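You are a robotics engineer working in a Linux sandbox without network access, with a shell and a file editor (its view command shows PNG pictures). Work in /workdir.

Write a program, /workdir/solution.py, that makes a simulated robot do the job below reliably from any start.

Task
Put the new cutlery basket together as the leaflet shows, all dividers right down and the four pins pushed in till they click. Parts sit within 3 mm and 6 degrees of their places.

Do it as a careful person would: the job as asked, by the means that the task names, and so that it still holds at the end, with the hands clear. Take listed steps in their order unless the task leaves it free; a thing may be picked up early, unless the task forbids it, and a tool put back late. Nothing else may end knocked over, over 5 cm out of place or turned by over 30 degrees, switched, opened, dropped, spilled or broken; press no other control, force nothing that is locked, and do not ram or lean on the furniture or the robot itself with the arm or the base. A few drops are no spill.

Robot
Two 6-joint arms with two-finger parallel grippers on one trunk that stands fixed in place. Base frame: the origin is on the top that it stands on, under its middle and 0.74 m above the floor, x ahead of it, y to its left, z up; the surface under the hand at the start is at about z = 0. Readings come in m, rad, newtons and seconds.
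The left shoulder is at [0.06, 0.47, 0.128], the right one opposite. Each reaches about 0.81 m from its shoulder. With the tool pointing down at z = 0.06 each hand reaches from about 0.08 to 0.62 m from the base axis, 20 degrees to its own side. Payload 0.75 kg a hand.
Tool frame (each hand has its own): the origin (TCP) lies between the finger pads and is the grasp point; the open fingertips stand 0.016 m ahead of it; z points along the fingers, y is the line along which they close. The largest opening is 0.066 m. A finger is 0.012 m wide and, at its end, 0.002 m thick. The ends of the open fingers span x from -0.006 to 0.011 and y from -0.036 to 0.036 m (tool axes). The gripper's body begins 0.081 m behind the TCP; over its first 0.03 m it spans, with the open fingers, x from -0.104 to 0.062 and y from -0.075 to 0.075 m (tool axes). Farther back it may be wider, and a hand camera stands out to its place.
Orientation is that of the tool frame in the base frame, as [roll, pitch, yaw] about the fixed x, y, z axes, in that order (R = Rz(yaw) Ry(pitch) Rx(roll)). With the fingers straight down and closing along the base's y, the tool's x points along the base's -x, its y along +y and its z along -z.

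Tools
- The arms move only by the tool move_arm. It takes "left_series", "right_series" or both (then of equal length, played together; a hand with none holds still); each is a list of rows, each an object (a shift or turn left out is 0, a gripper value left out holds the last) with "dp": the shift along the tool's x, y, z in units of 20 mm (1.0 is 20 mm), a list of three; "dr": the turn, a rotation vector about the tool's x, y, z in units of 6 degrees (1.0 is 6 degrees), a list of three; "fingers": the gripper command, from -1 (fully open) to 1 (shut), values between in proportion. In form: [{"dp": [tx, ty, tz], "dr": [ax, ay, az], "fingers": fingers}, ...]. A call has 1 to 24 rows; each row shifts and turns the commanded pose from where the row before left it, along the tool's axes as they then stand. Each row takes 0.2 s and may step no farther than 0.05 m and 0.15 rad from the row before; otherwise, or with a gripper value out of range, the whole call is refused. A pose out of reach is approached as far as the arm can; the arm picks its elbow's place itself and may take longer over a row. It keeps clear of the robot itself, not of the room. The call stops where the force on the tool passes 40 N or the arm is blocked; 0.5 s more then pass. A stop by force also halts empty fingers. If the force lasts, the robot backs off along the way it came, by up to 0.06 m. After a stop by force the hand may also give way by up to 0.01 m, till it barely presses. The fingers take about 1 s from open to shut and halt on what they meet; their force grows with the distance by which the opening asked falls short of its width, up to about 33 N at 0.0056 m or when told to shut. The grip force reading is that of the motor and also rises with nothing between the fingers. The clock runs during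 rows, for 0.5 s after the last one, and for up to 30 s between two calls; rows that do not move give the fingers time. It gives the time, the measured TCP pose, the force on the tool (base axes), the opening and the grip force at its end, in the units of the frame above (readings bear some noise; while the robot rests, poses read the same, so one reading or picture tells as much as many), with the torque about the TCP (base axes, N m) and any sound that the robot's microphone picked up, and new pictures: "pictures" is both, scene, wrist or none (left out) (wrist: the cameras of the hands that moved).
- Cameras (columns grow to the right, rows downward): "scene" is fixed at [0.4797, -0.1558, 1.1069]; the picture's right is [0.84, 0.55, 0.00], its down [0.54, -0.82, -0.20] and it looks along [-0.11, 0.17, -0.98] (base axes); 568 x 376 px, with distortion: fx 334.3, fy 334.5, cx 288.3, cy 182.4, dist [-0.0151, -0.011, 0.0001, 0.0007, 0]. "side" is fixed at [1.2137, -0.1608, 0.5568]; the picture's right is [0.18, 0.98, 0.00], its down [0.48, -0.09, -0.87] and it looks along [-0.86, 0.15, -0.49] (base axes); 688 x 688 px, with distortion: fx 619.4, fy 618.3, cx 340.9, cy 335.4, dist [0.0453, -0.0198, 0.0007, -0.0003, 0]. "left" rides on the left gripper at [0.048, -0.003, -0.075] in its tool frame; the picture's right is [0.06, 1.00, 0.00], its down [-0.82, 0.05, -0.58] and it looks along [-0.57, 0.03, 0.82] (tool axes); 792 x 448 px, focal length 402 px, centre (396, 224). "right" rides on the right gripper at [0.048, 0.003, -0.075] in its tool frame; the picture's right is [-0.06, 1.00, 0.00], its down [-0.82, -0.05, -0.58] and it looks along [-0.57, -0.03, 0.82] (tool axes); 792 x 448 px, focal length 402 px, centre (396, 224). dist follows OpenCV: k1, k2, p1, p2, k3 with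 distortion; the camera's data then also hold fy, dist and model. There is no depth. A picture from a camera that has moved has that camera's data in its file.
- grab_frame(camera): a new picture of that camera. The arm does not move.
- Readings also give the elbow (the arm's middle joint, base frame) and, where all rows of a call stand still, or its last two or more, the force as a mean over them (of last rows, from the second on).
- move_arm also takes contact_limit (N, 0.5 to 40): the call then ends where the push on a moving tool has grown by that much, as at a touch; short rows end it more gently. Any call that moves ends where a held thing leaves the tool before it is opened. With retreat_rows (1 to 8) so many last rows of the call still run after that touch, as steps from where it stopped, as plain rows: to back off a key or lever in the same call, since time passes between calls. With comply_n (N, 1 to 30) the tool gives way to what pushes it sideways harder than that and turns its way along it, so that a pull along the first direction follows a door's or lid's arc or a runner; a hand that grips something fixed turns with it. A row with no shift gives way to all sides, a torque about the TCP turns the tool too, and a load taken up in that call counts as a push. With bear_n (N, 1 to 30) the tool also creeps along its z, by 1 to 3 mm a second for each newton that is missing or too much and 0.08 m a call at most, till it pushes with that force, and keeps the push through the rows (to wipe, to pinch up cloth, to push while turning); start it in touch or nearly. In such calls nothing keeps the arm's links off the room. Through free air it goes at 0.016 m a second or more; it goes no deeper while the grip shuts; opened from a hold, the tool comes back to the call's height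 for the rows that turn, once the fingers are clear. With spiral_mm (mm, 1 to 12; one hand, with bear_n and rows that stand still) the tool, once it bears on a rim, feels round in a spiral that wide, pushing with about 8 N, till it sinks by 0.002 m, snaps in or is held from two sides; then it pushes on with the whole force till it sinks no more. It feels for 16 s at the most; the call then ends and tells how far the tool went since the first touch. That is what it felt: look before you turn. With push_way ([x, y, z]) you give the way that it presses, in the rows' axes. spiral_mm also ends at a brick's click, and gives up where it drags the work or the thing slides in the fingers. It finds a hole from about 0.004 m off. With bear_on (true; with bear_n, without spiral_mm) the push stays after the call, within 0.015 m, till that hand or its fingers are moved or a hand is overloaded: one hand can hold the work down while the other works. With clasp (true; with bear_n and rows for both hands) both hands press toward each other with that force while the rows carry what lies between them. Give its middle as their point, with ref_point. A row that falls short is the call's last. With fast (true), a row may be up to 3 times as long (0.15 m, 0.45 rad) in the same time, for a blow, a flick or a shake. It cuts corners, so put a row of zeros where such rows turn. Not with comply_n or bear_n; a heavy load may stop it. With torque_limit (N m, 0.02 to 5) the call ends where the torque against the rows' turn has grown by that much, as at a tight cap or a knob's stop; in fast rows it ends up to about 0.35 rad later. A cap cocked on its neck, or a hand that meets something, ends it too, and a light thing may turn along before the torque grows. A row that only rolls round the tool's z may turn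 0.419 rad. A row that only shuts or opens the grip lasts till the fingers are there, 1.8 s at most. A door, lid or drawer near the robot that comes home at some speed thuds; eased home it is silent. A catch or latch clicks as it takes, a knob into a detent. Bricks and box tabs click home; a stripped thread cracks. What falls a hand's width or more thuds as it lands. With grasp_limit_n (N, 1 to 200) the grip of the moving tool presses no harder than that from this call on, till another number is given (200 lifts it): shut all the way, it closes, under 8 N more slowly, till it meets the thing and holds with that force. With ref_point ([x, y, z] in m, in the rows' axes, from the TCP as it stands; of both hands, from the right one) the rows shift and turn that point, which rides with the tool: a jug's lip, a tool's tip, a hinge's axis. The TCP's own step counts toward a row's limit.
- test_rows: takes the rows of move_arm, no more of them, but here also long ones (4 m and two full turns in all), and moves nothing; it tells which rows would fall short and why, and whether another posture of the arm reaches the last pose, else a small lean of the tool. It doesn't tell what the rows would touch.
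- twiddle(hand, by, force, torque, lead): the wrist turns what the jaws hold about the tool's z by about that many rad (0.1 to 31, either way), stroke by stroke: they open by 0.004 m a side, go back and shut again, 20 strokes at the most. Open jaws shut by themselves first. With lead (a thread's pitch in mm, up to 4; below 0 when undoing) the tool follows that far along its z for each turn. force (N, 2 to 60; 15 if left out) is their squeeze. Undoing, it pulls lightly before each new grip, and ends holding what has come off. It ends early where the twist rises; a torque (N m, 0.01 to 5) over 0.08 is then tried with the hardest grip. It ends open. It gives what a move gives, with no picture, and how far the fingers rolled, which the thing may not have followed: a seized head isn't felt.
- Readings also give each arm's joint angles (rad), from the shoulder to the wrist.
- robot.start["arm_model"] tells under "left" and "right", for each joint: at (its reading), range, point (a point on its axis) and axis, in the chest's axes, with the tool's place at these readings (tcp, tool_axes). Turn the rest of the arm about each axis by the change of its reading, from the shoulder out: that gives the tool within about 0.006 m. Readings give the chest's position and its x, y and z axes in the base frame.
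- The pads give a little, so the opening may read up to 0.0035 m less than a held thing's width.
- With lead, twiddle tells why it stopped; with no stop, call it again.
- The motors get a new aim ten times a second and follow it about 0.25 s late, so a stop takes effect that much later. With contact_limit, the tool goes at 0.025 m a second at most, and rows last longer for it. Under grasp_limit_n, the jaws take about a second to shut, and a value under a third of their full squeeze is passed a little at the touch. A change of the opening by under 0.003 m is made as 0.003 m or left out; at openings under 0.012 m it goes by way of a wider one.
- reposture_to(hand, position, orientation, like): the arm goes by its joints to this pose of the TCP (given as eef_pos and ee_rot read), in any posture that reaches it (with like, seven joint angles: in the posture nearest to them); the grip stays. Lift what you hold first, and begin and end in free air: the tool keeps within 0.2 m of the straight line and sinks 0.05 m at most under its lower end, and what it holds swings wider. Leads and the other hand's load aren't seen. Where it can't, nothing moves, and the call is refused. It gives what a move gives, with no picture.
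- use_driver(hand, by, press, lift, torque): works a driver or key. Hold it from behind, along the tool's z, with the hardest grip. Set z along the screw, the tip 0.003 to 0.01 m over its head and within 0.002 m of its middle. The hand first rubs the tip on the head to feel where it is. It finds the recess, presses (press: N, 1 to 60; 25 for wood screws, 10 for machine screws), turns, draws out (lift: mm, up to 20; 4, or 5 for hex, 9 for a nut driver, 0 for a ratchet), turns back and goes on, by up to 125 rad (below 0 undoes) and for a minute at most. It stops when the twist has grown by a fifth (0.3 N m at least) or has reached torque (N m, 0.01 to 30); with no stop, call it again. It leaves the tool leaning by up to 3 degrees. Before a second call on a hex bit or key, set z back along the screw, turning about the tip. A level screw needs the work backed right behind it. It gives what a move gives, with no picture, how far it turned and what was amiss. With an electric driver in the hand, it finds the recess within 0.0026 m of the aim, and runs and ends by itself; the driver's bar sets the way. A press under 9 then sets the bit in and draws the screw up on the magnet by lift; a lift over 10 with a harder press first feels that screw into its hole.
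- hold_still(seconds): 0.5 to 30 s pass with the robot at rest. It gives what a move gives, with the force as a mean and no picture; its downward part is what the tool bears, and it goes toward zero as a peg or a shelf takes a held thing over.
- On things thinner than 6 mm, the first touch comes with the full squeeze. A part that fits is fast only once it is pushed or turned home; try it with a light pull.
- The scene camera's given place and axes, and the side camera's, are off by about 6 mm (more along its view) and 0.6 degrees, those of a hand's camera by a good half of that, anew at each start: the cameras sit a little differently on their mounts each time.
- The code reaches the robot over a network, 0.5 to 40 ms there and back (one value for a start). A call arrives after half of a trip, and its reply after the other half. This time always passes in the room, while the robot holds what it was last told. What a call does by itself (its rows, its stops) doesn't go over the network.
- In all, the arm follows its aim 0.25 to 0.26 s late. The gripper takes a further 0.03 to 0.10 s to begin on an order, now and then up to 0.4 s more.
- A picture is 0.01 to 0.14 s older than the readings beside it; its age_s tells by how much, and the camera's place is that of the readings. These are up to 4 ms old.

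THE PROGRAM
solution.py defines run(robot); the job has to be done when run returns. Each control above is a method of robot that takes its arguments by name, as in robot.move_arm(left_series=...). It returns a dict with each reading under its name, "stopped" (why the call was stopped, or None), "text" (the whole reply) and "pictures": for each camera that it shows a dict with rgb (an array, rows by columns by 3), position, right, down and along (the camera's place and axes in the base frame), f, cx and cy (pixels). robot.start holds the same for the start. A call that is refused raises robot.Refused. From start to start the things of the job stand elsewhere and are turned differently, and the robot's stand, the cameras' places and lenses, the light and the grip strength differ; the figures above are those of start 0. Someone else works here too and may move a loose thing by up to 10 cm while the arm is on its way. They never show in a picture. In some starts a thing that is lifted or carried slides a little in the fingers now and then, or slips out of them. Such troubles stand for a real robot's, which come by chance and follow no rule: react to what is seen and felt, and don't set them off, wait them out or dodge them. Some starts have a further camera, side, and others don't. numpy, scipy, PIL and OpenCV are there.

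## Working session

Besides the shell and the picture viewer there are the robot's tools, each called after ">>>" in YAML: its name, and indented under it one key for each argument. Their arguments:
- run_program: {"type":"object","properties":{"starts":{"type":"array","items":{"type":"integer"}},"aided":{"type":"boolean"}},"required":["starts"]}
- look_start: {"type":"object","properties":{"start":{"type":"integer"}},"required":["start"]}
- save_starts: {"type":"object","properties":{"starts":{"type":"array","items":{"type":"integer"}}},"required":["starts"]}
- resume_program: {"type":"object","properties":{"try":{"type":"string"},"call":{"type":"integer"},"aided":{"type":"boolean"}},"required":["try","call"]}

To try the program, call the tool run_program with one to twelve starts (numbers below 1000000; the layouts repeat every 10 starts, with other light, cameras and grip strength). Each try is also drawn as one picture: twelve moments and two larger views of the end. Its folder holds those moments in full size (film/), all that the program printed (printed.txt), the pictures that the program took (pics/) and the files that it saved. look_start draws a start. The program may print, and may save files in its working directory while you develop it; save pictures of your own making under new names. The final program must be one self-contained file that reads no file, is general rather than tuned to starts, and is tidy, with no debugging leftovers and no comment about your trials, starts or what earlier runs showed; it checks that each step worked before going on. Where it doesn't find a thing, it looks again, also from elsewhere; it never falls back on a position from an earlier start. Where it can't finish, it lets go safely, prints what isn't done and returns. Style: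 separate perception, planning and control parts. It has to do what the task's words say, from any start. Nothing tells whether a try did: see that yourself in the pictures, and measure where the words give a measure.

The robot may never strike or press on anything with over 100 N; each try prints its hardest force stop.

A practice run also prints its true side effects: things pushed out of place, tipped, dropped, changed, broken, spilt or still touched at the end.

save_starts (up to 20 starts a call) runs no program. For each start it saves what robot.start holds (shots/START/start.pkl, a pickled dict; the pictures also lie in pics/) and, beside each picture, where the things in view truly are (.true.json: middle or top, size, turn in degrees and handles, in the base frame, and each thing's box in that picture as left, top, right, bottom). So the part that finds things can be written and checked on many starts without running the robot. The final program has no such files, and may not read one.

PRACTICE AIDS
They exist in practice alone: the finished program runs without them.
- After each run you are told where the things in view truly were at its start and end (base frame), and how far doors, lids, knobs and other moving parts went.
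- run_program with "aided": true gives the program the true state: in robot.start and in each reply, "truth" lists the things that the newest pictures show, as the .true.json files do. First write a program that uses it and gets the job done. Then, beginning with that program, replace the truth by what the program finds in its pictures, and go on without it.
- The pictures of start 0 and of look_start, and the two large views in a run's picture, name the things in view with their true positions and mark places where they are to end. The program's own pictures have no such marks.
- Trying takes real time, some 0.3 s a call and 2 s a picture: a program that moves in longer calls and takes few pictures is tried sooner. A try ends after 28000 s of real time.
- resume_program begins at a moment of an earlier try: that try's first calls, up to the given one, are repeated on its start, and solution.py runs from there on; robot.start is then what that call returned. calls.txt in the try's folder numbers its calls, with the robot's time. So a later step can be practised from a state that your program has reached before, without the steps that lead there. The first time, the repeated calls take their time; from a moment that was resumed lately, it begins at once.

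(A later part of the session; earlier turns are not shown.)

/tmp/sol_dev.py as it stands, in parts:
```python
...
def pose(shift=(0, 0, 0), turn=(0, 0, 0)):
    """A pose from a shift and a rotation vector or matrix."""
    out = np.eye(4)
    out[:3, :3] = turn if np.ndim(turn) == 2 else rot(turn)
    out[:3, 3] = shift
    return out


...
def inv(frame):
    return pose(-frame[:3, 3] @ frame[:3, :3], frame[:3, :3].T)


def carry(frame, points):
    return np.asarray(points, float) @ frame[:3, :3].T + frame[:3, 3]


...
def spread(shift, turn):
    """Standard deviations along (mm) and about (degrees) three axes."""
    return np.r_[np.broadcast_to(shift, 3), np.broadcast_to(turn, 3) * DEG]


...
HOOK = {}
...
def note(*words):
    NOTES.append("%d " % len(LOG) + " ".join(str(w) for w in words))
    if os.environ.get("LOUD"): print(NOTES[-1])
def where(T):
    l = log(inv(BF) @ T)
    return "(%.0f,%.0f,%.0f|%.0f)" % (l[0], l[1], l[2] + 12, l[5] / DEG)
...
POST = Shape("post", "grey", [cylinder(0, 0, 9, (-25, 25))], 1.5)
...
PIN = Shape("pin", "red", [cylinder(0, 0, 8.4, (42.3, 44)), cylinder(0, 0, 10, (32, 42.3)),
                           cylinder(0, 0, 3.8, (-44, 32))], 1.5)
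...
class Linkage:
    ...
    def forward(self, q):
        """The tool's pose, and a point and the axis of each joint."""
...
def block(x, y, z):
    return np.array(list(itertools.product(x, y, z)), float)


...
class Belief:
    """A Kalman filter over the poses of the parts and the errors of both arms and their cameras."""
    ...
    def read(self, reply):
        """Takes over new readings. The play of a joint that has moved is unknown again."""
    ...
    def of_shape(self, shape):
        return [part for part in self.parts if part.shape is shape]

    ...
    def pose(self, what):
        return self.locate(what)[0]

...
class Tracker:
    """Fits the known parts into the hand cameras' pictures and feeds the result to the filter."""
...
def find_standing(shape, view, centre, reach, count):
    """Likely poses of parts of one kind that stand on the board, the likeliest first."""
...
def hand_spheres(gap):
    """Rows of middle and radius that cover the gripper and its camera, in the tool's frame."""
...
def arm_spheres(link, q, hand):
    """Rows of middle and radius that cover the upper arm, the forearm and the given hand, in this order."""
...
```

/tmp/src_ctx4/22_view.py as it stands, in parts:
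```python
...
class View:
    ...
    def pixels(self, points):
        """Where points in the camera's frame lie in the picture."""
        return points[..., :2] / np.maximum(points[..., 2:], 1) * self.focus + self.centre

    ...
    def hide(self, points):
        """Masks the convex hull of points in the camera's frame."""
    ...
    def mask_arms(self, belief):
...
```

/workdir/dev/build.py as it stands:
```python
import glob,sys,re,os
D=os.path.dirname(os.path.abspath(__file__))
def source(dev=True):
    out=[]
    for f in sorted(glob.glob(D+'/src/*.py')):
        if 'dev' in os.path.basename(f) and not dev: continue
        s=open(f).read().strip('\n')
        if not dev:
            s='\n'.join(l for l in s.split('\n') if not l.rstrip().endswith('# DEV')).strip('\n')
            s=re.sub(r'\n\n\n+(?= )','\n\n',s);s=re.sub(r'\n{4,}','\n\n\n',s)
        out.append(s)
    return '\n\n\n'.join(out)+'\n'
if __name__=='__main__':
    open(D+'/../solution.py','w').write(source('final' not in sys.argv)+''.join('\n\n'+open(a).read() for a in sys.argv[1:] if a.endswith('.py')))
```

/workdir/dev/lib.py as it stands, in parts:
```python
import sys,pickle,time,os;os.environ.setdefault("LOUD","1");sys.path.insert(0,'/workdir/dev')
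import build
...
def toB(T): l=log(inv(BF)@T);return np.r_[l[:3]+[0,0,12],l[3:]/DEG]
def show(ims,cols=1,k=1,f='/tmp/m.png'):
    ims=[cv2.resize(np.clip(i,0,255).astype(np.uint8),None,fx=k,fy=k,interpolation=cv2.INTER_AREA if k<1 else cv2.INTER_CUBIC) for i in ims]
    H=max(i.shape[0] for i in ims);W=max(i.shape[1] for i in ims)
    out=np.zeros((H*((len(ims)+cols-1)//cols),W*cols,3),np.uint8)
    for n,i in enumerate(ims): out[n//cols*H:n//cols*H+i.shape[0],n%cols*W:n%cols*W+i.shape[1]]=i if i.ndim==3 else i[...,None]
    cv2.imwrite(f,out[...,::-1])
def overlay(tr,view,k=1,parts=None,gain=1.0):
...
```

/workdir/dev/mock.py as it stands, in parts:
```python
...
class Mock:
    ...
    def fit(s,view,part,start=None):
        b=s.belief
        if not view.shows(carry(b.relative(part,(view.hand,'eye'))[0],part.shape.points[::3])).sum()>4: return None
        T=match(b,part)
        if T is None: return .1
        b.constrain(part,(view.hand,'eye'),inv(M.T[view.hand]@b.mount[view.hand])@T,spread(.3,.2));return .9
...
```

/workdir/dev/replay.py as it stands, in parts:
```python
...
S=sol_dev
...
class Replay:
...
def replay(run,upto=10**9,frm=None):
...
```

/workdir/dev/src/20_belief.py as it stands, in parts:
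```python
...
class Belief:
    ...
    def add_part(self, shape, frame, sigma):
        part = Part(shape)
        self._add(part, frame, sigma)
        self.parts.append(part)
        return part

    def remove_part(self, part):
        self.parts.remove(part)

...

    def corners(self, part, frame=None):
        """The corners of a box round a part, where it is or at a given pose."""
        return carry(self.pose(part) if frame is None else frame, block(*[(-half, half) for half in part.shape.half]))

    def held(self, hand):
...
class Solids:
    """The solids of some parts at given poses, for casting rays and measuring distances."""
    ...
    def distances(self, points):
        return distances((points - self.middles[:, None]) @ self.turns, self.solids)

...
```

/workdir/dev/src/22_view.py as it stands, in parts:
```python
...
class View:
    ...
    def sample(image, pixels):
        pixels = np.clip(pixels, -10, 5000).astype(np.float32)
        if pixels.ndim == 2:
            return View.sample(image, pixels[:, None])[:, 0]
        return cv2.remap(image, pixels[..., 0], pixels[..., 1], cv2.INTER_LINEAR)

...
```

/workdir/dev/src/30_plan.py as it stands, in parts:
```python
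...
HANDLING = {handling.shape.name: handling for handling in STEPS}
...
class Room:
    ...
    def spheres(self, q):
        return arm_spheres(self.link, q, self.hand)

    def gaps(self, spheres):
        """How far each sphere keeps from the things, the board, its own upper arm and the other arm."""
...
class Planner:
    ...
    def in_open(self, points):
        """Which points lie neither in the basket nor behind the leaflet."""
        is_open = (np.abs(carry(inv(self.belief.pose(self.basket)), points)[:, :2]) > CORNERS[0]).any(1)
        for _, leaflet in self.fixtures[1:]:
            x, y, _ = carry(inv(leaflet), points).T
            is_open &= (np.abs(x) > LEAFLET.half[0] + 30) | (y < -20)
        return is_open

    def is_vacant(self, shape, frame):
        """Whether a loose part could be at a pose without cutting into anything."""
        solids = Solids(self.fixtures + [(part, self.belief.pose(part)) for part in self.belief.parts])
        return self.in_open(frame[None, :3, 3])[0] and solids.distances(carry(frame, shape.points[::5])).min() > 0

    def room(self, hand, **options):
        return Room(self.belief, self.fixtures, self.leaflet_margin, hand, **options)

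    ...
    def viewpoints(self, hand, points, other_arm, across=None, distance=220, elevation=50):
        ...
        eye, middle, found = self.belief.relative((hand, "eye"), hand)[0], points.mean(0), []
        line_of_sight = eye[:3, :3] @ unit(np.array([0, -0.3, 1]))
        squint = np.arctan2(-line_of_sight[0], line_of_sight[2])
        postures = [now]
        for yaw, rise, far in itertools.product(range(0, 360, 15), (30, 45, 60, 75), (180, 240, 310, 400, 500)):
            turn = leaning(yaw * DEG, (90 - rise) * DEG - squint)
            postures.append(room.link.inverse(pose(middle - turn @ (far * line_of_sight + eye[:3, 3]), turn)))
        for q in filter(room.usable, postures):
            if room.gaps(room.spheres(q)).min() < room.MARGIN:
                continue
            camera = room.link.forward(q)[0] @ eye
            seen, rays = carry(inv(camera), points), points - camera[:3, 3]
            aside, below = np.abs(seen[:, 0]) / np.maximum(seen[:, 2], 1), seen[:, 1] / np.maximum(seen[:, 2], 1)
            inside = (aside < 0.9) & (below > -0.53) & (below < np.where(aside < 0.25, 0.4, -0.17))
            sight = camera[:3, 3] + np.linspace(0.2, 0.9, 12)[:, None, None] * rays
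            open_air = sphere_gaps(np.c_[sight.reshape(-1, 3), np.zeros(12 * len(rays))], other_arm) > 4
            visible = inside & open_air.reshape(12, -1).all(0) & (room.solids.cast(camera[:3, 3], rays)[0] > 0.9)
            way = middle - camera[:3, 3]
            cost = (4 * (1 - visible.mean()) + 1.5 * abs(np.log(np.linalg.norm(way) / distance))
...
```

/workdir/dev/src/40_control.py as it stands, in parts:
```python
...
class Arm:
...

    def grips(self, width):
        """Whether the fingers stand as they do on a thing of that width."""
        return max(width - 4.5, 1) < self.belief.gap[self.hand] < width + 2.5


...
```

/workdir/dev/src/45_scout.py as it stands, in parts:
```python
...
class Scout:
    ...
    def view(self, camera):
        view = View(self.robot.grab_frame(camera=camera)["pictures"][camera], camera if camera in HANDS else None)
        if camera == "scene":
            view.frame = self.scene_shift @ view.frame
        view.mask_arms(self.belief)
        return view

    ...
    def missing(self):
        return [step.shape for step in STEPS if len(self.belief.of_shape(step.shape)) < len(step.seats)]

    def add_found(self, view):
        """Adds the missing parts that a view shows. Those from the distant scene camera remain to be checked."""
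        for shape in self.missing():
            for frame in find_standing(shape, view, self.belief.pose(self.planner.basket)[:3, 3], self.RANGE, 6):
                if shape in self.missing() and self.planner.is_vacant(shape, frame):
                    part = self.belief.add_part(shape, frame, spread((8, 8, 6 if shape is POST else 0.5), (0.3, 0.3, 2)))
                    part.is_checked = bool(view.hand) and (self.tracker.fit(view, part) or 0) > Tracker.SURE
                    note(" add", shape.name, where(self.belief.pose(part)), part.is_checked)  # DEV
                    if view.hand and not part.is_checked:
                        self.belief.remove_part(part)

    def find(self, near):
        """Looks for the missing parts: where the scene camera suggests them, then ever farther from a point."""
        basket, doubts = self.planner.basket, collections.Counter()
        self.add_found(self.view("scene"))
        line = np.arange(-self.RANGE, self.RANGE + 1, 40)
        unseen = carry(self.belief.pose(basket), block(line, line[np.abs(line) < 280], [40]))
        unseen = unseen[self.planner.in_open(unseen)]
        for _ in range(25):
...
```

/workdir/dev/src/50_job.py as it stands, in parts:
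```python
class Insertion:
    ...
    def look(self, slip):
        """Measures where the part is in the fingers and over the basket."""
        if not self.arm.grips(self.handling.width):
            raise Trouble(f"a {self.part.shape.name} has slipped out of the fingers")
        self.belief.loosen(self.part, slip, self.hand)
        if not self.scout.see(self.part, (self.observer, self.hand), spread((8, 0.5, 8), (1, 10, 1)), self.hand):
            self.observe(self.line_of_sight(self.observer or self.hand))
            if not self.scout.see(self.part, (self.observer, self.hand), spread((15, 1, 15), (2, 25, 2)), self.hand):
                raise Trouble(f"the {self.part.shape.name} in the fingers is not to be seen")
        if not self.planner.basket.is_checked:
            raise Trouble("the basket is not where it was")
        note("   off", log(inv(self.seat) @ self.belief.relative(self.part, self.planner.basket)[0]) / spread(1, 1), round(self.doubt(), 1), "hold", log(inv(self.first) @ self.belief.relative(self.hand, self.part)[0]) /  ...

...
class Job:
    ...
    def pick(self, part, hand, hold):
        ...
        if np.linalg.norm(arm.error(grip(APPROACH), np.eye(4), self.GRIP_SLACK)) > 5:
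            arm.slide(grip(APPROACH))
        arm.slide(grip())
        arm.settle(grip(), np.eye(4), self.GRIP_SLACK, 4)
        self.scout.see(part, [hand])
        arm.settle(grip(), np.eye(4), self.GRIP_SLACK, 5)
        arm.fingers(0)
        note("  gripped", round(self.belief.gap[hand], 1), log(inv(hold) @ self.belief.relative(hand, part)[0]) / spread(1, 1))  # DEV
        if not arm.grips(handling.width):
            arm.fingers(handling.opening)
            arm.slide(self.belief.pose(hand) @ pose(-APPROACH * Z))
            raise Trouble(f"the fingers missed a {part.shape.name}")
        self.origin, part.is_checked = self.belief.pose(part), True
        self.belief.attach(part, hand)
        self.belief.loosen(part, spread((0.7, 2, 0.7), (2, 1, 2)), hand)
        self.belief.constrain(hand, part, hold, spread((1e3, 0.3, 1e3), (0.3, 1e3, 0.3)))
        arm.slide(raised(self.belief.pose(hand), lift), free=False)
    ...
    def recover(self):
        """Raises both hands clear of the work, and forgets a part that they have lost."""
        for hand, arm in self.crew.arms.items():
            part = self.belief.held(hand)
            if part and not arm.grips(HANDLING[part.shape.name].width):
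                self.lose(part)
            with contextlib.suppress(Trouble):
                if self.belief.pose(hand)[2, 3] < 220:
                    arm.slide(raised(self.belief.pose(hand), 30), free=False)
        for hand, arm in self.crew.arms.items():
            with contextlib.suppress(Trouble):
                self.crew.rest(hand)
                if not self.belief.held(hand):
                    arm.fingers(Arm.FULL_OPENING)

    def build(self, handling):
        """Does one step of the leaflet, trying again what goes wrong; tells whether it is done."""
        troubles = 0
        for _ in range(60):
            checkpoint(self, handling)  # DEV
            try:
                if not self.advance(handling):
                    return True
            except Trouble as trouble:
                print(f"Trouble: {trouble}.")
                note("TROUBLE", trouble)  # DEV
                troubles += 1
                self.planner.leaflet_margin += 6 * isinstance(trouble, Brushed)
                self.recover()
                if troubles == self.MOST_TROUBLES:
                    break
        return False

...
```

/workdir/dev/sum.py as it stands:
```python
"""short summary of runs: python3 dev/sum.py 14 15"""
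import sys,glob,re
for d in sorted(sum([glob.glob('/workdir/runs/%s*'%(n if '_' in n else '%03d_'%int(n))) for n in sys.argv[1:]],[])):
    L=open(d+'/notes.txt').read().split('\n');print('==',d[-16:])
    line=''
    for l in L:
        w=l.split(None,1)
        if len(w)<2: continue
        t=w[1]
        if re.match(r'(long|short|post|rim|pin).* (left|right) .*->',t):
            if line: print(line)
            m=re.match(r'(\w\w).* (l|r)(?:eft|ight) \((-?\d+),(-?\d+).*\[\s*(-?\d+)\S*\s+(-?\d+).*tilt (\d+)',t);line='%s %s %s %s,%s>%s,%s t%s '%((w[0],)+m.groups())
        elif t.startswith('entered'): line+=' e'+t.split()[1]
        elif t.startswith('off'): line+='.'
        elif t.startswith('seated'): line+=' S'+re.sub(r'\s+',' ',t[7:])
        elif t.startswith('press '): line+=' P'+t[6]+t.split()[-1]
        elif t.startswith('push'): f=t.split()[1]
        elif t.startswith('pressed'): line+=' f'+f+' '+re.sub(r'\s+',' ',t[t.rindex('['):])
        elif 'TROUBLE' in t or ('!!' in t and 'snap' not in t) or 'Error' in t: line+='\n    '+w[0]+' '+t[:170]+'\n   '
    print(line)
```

View /tmp/m.png

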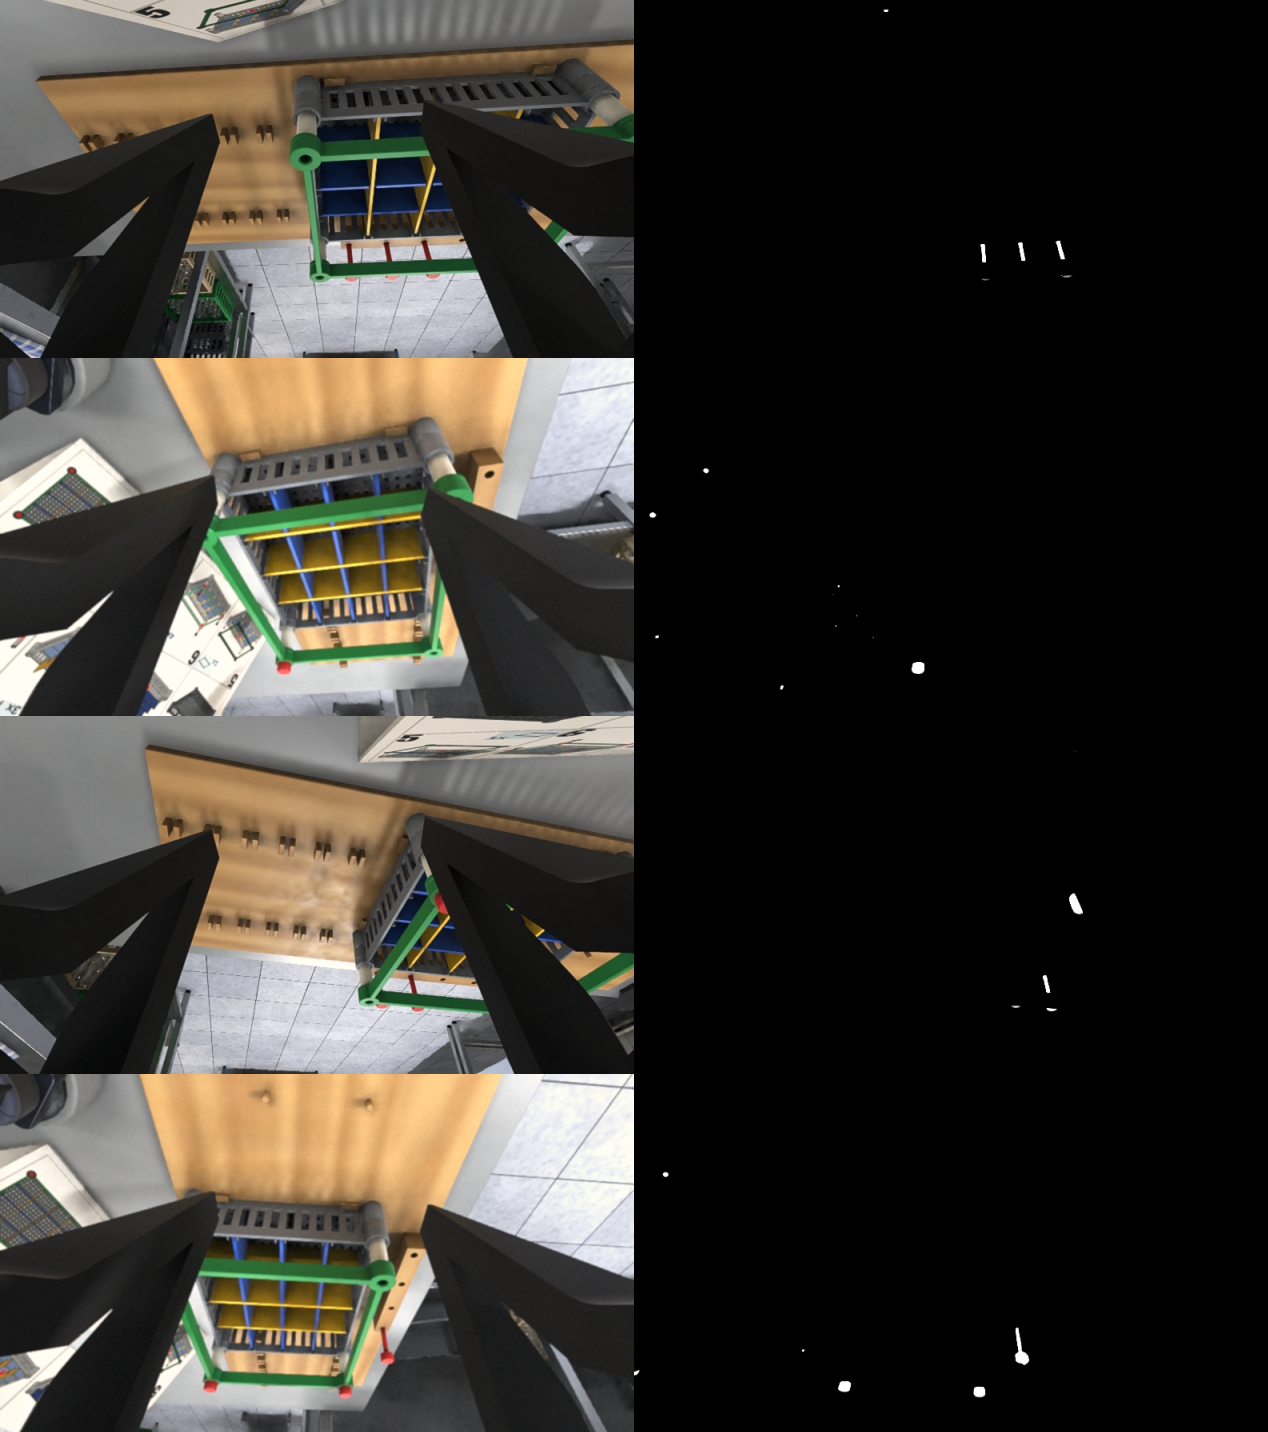

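```bash
cd /workdir && sed -n 684,703p runs/015_start20/notes.txt | cut -c1-200; sed -n 617,634p runs/015_start20/notes.txt | cut -c1-200; cd dev; cat > /tmp/a.py <<'E'
import sys;sys.path.insert(0,'/workdir/dev')
from replay import *
ims=[]
def h(job,views,part,found):
    n=len(S.LOG)
    if 719<=n<=728:
        print(n,[toB(job.belief.pose(p))[:3] for p in job.belief.of_shape(PIN)])
        ims.append(overlay(job.scout.tracker,views[0]))
S.HOOK['seen']=h
job=replay('015_start20',729,701)
show(ims,2,.8)
E
LOUD= python3 /tmp/a.py
```

```text
718   move left 6 (313,-27,258|18)
720    see l ba [0.73] lo8 lo8 lo8 sh8 sh7 ri8 pi9 pi9 pi9 po9 po7 po3
720 pin [(0.87, '(-87,-162,0|-135)'), (0.75, '(-107,-165,0|-135)'), (0.65, '(-70,-157,0|-135)'), (0.49, '(-52,-150,0|-135)'), (0.48, '(-233,-116,0|-135)'), (0.47, '(-123,-172,0|-135)')]
720  add pin (-93,-162,56|-135) True
720 pin left (-93,-162,56|-135) -> [ 135. -105.] tilt 40
720   move left 25 (-59,-172,137|59)
724    see l pi [0.0] ba8 lo7 sh9 ri4 pi8 pi8 po9
724   watch left 1.5
724   move left 12 (105,-211,295|40)
726    see l pi [0.0] ba7 lo8 lo8 lo8 sh9 sh9 ri8 pi9 pi9 po8
726   watch left 1.4
727    see l pi [0.0] ba7 lo7 lo8 lo7 sh9 sh9 ri8 pi9 pi9 po8
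727   watch left 1.8
728    see l pi [0.0] ba7 lo7 lo8 lo8 sh9 sh9 ri8 pi9 pi9 po8
728 TROUBLE a pin is not where it was
728   move left 11 (275,-217,358|-23)
729   move left 11 (358,-372,358|-21)
731   move right 14 (-212,229,358|-19)
732   move right 7 (-307,293,358|-21)
734 CHECKPOINT 734 1651s
685 CHECKPOINT 685 1552s
685 pin left (-46,-139,56|-135) -> [ 135. -105.] tilt 30
685   move right 27 (-307,293,358|-21)
687   move left 32 (-27,-159,143|41)
691    see l pi [0.0] ba8 lo7 lo8 sh8 sh9 ri6 pi8 pi7 pi9 po9 po6
691   watch left 1.5
691   move left 12 (133,-237,295|39)
693    see l pi [0.0] ba7 lo8 lo8 lo7 sh9 sh9 ri7 pi9 pi8 pi9 po9 po9 sh8
693   watch left 1.1
694    see l pi [0.0] ba7 lo8 lo8 lo7 sh9 sh9 ri7 pi9 pi8 pi9 po9 po8 sh8
694   watch left 1.6
695    see l pi [0.0] ba7 lo8 lo8 lo7 sh9 sh9 ri8 pi9 pi8 pi9 po9 po8 sh8
695 TROUBLE a pin is not where it was
695   move left 13 (286,-256,358|-23)
696   move left 9 (358,-372,358|-21)
698   move right 1 (-307,293,358|-21)
699   move right 1 (-307,293,358|-21)
701 CHECKPOINT 701 1583s
720 [array([-137.59, -100.1 ,   94.98]), array([-136.07,  109.52,   93.66]), array([ -92.37, -162.36,   56.84])]Traceback (most recent call last):
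  File "/tmp/sol_dev.py", line 1686, in find
    seen(self, [view], part or basket, LAST["found"])  # DEV
    ~~~~^^^^^^^^^^^^^^^^^^^^^^^^^^^^^^^^^^^^^^^^^^^^^
  File "/tmp/sol_dev.py", line 103, in seen
    if "seen" in HOOK: HOOK["seen"](job, views, part, found)
                       ~~~~~~~~~~~~^^^^^^^^^^^^^^^^^^^^^^^^^
  File "/tmp/a.py", line 8, in h
    ims.append(overlay(job.scout.tracker,views[0]))
                       ^^^^^^^^^
AttributeError: 'Scout' object has no attribute 'scout'
Traceback (most recent call last):
  File "/tmp/a.py", line 11, in <module>
    show(ims,2,.8)
    ~~~~^^^^^^^^^^
  File "/workdir/dev/lib.py", line 12, in show
    H=max(i.shape[0] for i in ims);W=max(i.shape[1] for i in ims)
ValueError: max() iterable argument is empty
```

View /tmp/m.png

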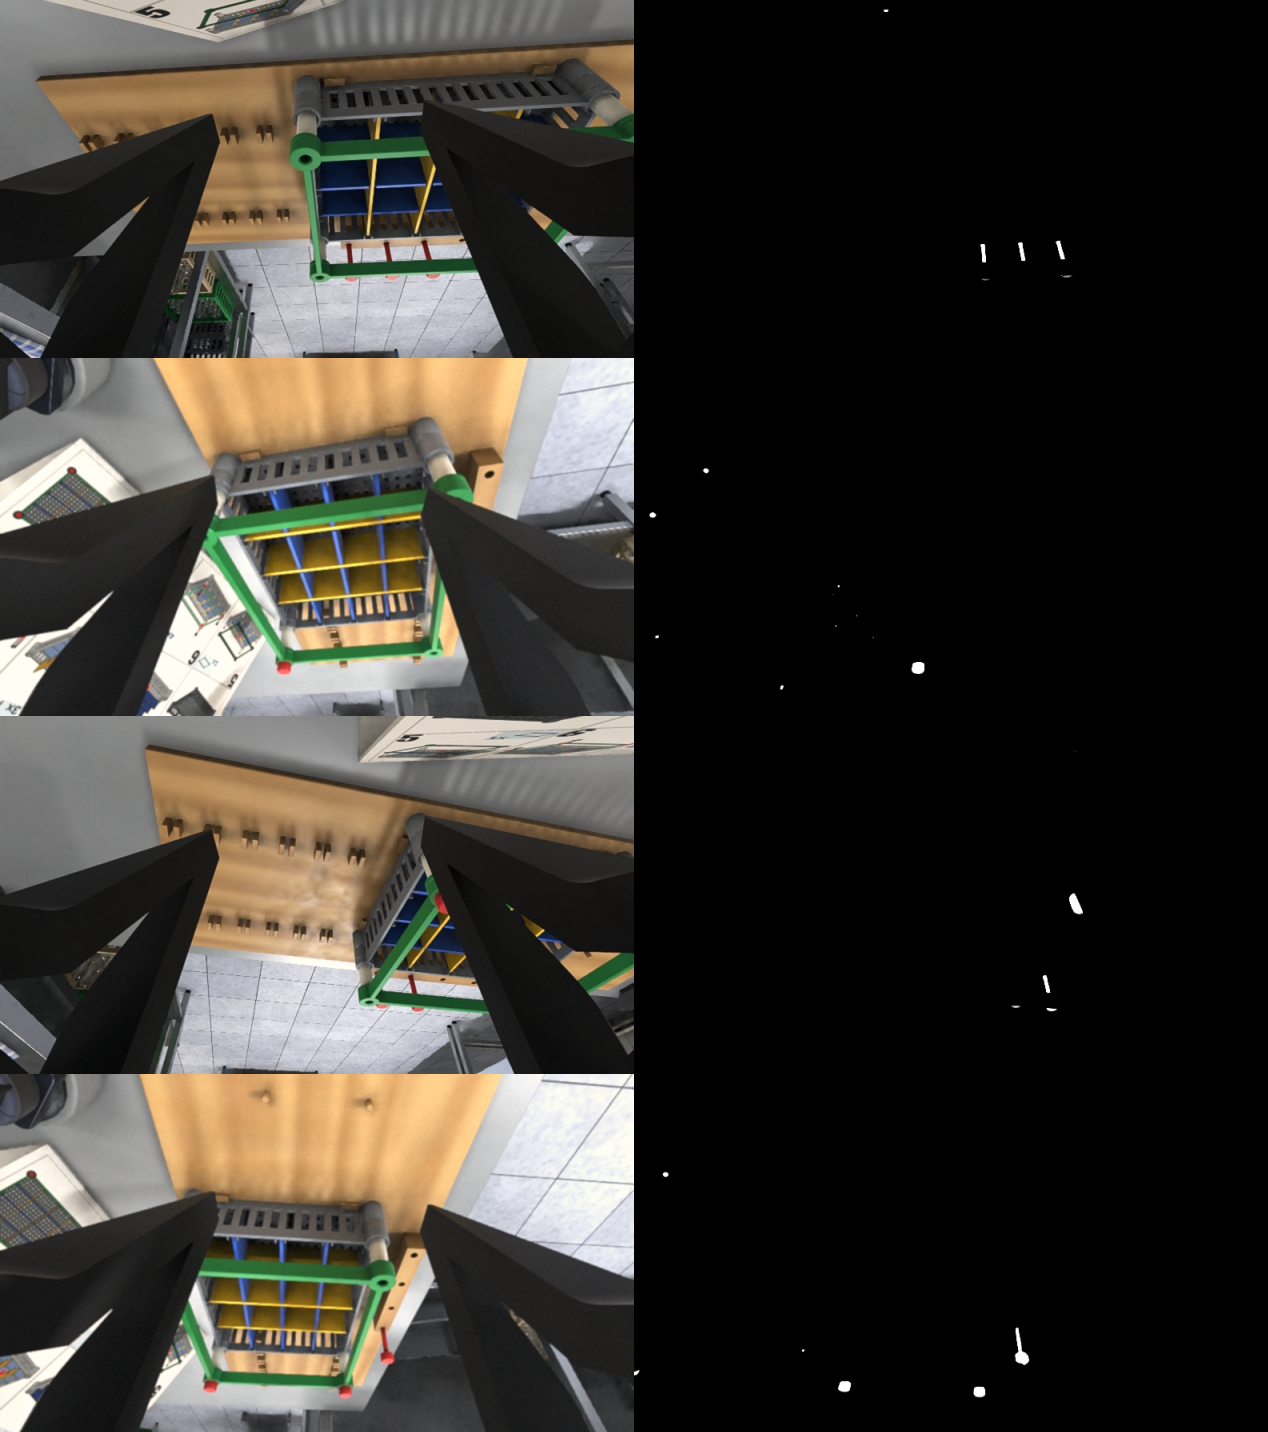

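```bash
cd /workdir/dev; sed -i 's/job.scout.tracker/job.tracker/' /tmp/a.py; sed -i 's/719<=n<=728/n in (702,720,724,726)/' /tmp/a.py;  LOUD= python3 /tmp/a.py; sed -n 635,684p ../runs/015_start20/notes.txt | grep -v " add " | cut -c1-170
```

```text
720 [array([-137.59, -100.1 ,   94.98]), array([-136.07,  109.52,   93.66]), array([ -92.37, -162.36,   56.84])]
724 [array([-137.47, -100.34,   94.94]), array([-136.11,  109.48,   93.62]), array([ -92.4 , -162.39,   56.84]), array([ -92.85, -162.47,   56.2 ])]
726 [array([-137.48, -100.34,   94.95]), array([-136.11,  109.48,   93.62]), array([ -92.39, -162.4 ,   56.84]), array([ -92.87, -162.48,   56.2 ])]
Trouble: a pin is not where it was.
702 pin [(0.92, '(-85,-151,0|-135)'), (0.87, '(-148,108,0|-135)'), (0.72, '(-147,-109,0|-135)'), (0.41, '(-96,-162,0|-135)'), (0.27, '(-158,-120,0|-135)'), (0.24, '(-161,
702   watch right 1.5
702   move right 17 (-205,80,291|-23)
704    see r pi [0.0] ba8 lo9 lo9 sh8 sh8 ri8 pi9 pi9 po6 sh9
704   watch right 1.1
705    see r pi [0.0] ba8 lo9 lo8 sh8 sh8 ri8 pi9 pi9 po5 sh8
705   watch left 0.8
705   move left 25 (48,-154,258|18)
708    see l ba [0.7] lo7 lo8 lo8 sh8 sh9 ri7 pi9 pi8 po3
708 pin [(0.97, '(-93,-165,0|-135)'), (0.67, '(-193,-90,0|-135)'), (0.5, '(-76,-160,0|-135)'), (0.44, '(-111,-161,0|-135)'), (0.43, '(-215,-86,0|-135)'), (0.34, '(-171,-9
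708   watch left 1.1
708   move left 6 (-7,-118,227|-40)
710    see l ba [0.91] lo5 lo8 ri8 pi8 pi9 po8
710 pin [(1.0, '(-92,-161,0|-135)'), (0.65, '(-203,-103,0|-135)'), (0.57, '(-104,-171,0|-135)'), (0.45, '(-75,-155,0|-135)'), (0.45, '(-225,-104,0|-135)'), (0.44, '(-185,
710   watch left 0.7
710   move left 9 (145,-132,258|-18)
712    see l ba [0.66] lo8 lo8 lo8 sh9 sh8 ri7 pi9 pi9 po7 sh9
712 pin [(0.95, '(-92,-164,0|-135)'), (0.65, '(-216,-99,0|-135)'), (0.52, '(-75,-158,0|-135)'), (0.48, '(-113,-165,0|-135)'), (0.42, '(-198,-103,0|-135)'), (0.4, '(-130,-
712   watch left 0.7
712   move left 5 (235,-92,258|-18)
714    see l ba [0.77] lo8 lo9 lo8 sh7 ri8 pi9 pi9 po8 po9 po6 sh9
714 pin [(0.93, '(-87,-162,0|-135)'), (0.69, '(-107,-165,0|-135)'), (0.57, '(-71,-157,0|-135)'), (0.5, '(-218,-106,0|-135)'), (0.47, '(-240,-106,0|-135)'), (0.4, '(-285,-
714   watch right 1.1
714   move right 8 (-222,-62,223|-27)
716    see r ba [] ri8 pi8 pi9
716 pin [(0.98, '(-93,-165,0|-135)'), (0.75, '(-101,-151,0|-135)'), (0.6, '(-116,-131,0|-135)'), (0.58, '(-80,-175,0|-135)'), (0.4, '(-75,-192,0|-135)'), (0.27, '(-59,-19
716   watch right 1.1
716   move right 4 (-258,26,223|-27)
718    see r ba [0.97] lo8 sh2 sh8 ri7 po7
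718 pin []
718   watch left 0.6
718   move left 6 (313,-27,258|18)
```

View /tmp/m.png

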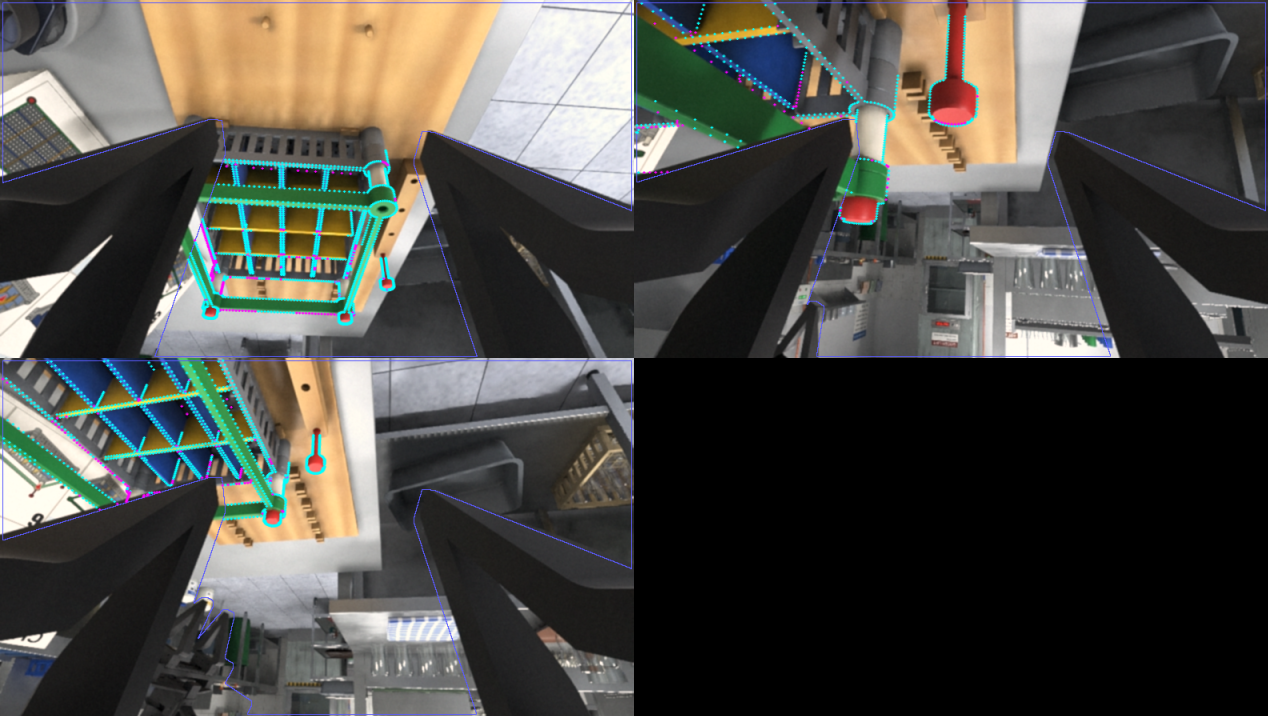

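```bash
cd /workdir/dev; tail -22 ../runs/015_start20/notes.txt | grep -v " add " | cut -c1-220; cat > /tmp/a.py <<'E'
import sys;sys.path.insert(0,'/workdir/dev')
from replay import *
R=Replay('015_start20')
b=Belief(R.start)
for i in range(886,len(R.d['log'])):
    n,k,r=R.d['log'][i]
    if n!='grab_frame':
        b.read(r);q=b.q['right'];T,pts,_=b.links['right'].forward(q)
        sp=arm_spheres(b.links['right'],q,hand_spheres(66))
        d=np.hypot(sp[:,0],sp[:,1])-sp[:,3];j=d.argmin()
        print(i,n,T[:3,3],q,'wrist',pts[4],'closest',sp[j],d[j],r['stopped'])
print(R.start['text'][:0], [k for k in R.start])
E
LOUD= python3 /tmp/a.py
```

```text
899 ~~~~~~^^^^^^^^^^
  File "solution.py", line 1994, in build
    if not self.advance(handling):
           ~~~~~~~~~~~~^^^^^^^^^^
  File "solution.py", line 1963, in advance
    self.scout.find(self.belief.pose(basket)[:3, 3] if self.last_seen is None else self.last_seen)
    ~~~~~~~~~~~~~~~^^^^^^^^^^^^^^^^^^^^^^^^^^^^^^^^^^^^^^^^^^^^^^^^^^^^^^^^^^^^^^^^^^^^^^^^^^^^^^^
  File "solution.py", line 1689, in find
    unseen = unseen[~view.shows(local) | (local[:, 2] > 350)]
                     ~~~~~~~~~~^^^^^^^
  File "solution.py", line 582, in shows
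    return (points[..., 2] > 20) & (self.sample(self.free, self.pixels(points)) > 0)
                                    ~~~~~~~~~~~^^^^^^^^^^^^^^^^^^^^^^^^^^^^^^^^
  File "solution.py", line 577, in sample
    return View.sample(image, pixels[:, None])[:, 0]
           ~~~~~~~~~~~^^^^^^^^^^^^^^^^^^^^^^^^
  File "solution.py", line 578, in sample
    return cv2.remap(image, pixels[..., 0], pixels[..., 1], cv2.INTER_LINEAR)
           ~~~~~~~~~^^^^^^^^^^^^^^^^^^^^^^^^^^^^^^^^^^^^^^^^^^^^^^^^^^^^^^^^^
cv2.error: OpenCV(4.12.0) /io/opencv/modules/imgproc/src/imgwarp.cpp:1703: error: (-215:Assertion failed) !_map1.empty() in function 'remap'


887 move_arm [-160.7 -174.8  277.9] [ 2.43  0.02  1.43 -0.42  1.7   1.58] wrist [-217.47 -232.99  460.42] closest [-138.54 -151.16  401.8    25.  ] 180.04827406813334 None
889 move_arm [-152.9  -90.4  263.5] [ 2.2   0.24  1.16 -0.25  1.7   1.35] wrist [-188.81 -125.24  456.93] closest [-117.17  -52.03  380.34   25.  ] 103.20171358087896 None
890 reposture_to [-151.6  -93.3  276.4] [ 2.2   0.21  1.15 -0.25  1.7   1.35] wrist [-183.53 -133.34  469.52] closest [-113.56  -57.98  393.47   25.  ] 102.50430052953398 None
891 move_arm [-147.1  -87.9  272.8] [ 2.17  0.21  1.17 -0.24  1.68  1.31] wrist [-176.09 -127.81  466.41] closest [-109.31  -50.62  389.34   25.  ] 95.45874979347694 None
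892 reposture_to [-145.3  -91.7  284.5] [ 2.17  0.18  1.17 -0.23  1.68  1.3 ] wrist [-170.7  -135.67  477.74] closest [-105.52  -56.7   401.09   25.  ] 94.78745183748583 None
893 move_arm [-144.9  -83.3  284.5] [ 2.16  0.21  1.13 -0.22  1.69  1.31] wrist [-169.34 -126.44  478.05] closest [-103.07  -49.16  400.62   25.  ] 89.18790987987877 None
894 move_arm [-145.3  -82.5  284.6] [ 2.16  0.22  1.12 -0.22  1.69  1.31] wrist [-169.53 -124.79  478.36] closest [-103.25  -47.93  400.52   25.  ] 88.8348209850542 None
895 move_arm [-145.2  -82.2  284.8] [ 2.16  0.22  1.11 -0.22  1.69  1.31] wrist [-169.52 -124.44  478.56] closest [-103.08  -47.71  400.72   25.  ] 88.59067151341524 None
897 move_arm [-145.2  -82.   284.9] [ 2.16  0.22  1.11 -0.22  1.69  1.31] wrist [-169.52 -124.24  478.66] closest [-103.08  -47.51  400.82   25.  ] 88.50680638829614 None
 ['stopped', 'text', 't', 'left_eef_pos', 'left_ee_rot', 'left_force', 'left_moment', 'left_finger_gap', 'left_grip_force', 'left_joint angles', 'left_elbow', 'right_eef_pos', 'right_ee_rot', 'right_force', 'right_moment', 'right_finger_gap', 'right_grip_force', 'right_joint angles', 'right_elbow', 'chest position', 'chest axes', 'pictures', 'arm_model']
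```

```bash
cd /workdir/dev && python3 - <<'E'
import re
def sub(f,a,b,n=1):
    p='src/'+f;s=open(p).read();assert s.count(a)>=1,(f,a);open(p,'w').write(s.replace(a,b) if n==0 else s.replace(a,b,n))
sub('40_control.py','''    def grips(self, width):
        """Whether the fingers stand as they do on a thing of that width."""
        return max(width - 4.5, 1) < self.belief.gap[self.hand] < width + 2.5
''','''    def is_empty(self):
        """Whether the fingers have shut on nothing."""
        return self.belief.gap[self.hand] < 1
''')
sub('50_job.py','if not self.arm.grips(self.handling.width):','if self.arm.is_empty():')
sub('50_job.py','if not arm.grips(handling.width):','if not 0.5 * handling.width < self.belief.gap[hand] < handling.width + 3:')
sub('50_job.py','if part and not arm.grips(HANDLING[part.shape.name].width):','if part and arm.is_empty():')
sub('50_job.py','''            except Trouble as trouble:
                print(f"Trouble: {trouble}.")
                note("TROUBLE", trouble)  # DEV
''','''            except (Trouble, ValueError, cv2.error) as trouble:
                print(f"Trouble: {trouble}.")
                note("TROUBLE", trouble, "" if isinstance(trouble, Trouble) else traceback.format_exc()[-900:])  # DEV
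''')
sub('22_view.py','''        if pixels.ndim == 2:
''','''        if not pixels.size:
            return np.zeros(pixels.shape[:-1] + image.shape[2:])
        if pixels.ndim == 2:
''')
sub('20_belief.py','''    def corners(self, part, frame=None):
        """The corners of a box round a part, where it is or at a given pose."""
        return carry(self.pose(part) if frame is None else frame, block(*[(-half, half) for half in part.shape.half]))
''','''    def corners(self, part, frame=None, margin=0):
        """The corners of a box round a part, where it is or at a given pose."""
        spans = [(-half, half) for half in part.shape.half + margin]
        return carry(self.pose(part) if frame is None else frame, block(*spans))
''')
sub('30_plan.py','''    def is_vacant(self, shape, frame):
        """Whether a loose part could be at a pose without cutting into anything."""
        solids = Solids(self.fixtures + [(part, self.belief.pose(part)) for part in self.belief.parts])
        return self.in_open(frame[None, :3, 3])[0] and solids.distances(carry(frame, shape.points[::5])).min() > 0
''','''    def has_room(self, part):
        """Whether a loose part could be where it is believed to be without cutting into anything."""
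        frame = self.belief.pose(part)
        solids = Solids(self.fixtures + [(other, self.belief.pose(other)) for other in self.belief.parts if other is not part])
        return self.in_open(frame[None, :3, 3])[0] and solids.distances(carry(frame, part.shape.points[::5])).min() > 0
''')
sub('30_plan.py','''            if room.gaps(room.spheres(q)).min() < room.MARGIN:
                continue
''','''            spheres = room.spheres(q)
            if room.gaps(spheres).min() < room.MARGIN or (np.hypot(*spheres[:, :2].T) - spheres[:, 3]).min() < 110:
                continue
''')
sub('45_scout.py','''        for shape in self.missing():
            for frame in find_standing(shape, view, self.belief.pose(self.planner.basket)[:3, 3], self.RANGE, 6):
                if shape in self.missing() and self.planner.is_vacant(shape, frame):
                    part = self.belief.add_part(shape, frame, spread((8, 8, 6 if shape is POST else 0.5), (0.3, 0.3, 2)))
                    part.is_checked = bool(view.hand) and (self.tracker.fit(view, part) or 0) > Tracker.SURE
                    note(" add", shape.name, where(self.belief.pose(part)), part.is_checked)  # DEV
                    if view.hand and not part.is_checked:
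                        self.belief.remove_part(part)
''','''        for shape in self.missing():
            for part in self.belief.of_shape(shape):
                if part.is_checked:
                    view.hide(carry(inv(view.frame), self.belief.corners(part, margin=3 if view.hand else 12)))
            for frame in find_standing(shape, view, self.belief.pose(self.planner.basket)[:3, 3], self.RANGE, 6):
                if shape not in self.missing():
                    break
                part = self.belief.add_part(shape, frame, spread((8, 8, 6 if shape is POST else 0.5), (0.3, 0.3, 2)))
                if view.hand and self.planner.has_room(part):
                    part.is_checked = (self.tracker.fit(view, part) or 0) > Tracker.SURE
                if not self.planner.has_room(part) or (view.hand and not part.is_checked):
                    self.belief.remove_part(part)
                else:  # DEV
                    note(" add", shape.name, where(self.belief.pose(part)), part.is_checked)  # DEV
            view.mask_arms(self.belief)
''')
E
grep -n "grips\|is_vacant" src/*.py; LOUD= timeout 500 python3 mock.py 20 slip=4 && python3 sum.py 999 | cut -c1-150
```

```text
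src/30_plan.py:2:# Planning: grips, routes and viewpoints, all in true joint angles
src/30_plan.py:176:    """Chooses hands, grips and viewpoints from what the filter holds."""Traceback (most recent call last):
  File "/workdir/dev/mock.py", line 68, in <module>
    M=Mock(int(sys.argv[1]),F);patch(M);job=dev_run(M)
  File "/workdir/dev/mock.py", line 8, in __init__
    s.start=pickle.load(open(f'/workdir/shots/{n}/start.pkl','rb'));s.f=faults;s.n=0
                        ~~~~^^^^^^^^^^^^^^^^^^^^^^^^^^^^^^^^^^^^^^
FileNotFoundError: [Errno 2] No such file or directory: '/workdir/shots/20/start.pkl'
```

```bash
cd /workdir/dev && ls ../shots | tr '\n' ' '; LOUD= timeout 500 python3 mock.py 0 slip=4 && python3 sum.py 999 | cut -c1-110 | head -12; python3 build.py
```

```text
0 1 10 13 14 15 16 18 2 3 4 6 7 8 9 Trouble: a long divider has slipped out of the fingers.
The basket is put together; all four pins clicked.
547   move right 22 (-307,293,358|-21) 368
== ir/runs/999_mock
23 lo r -190,-30>0,0 t10 .. e-7.3. S[ 0.13 -0.01 -0. -0. -0. -0.01]
51 lo l -0,0>0,-51 t10 .. e-11.3. S[-0.02 -0.09 -0.01 -0.02 0.01 0.01]
82 lo r -232,-30>0,0 t10 .. e-7.3. S[ 0.11 0. -0. -0. -0. -0.01]
112 lo r -274,-30>0,51 t10 
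    121 TROUBLE a long divider has slipped out of the fingers 
   
131 lo r -274,-30>0,51 t10 .. e-7.4. S[ 0.06 0. -0. -0. -0. -0.01]
159 sh r -316,-30>66,0 t10 .. e-10.3. S[-0.04 -0.05 -0.01 -0. 0.01 0. ]
187 sh r -358,-30>-66,0 t20 .. e-10.7. S[-0.02 -0.04 -0.01 -0. 0. 0.01]
213 sh r -400,-30>0,0 t30 .. e-10.5. S[-0.02 -0.06 -0.01 -0. 0. 0.01]
240 po r 260,17>-135,105 t30 .. e-7.4. S[ 0.03 0. -0.01 -0. -0. 0. ]
```

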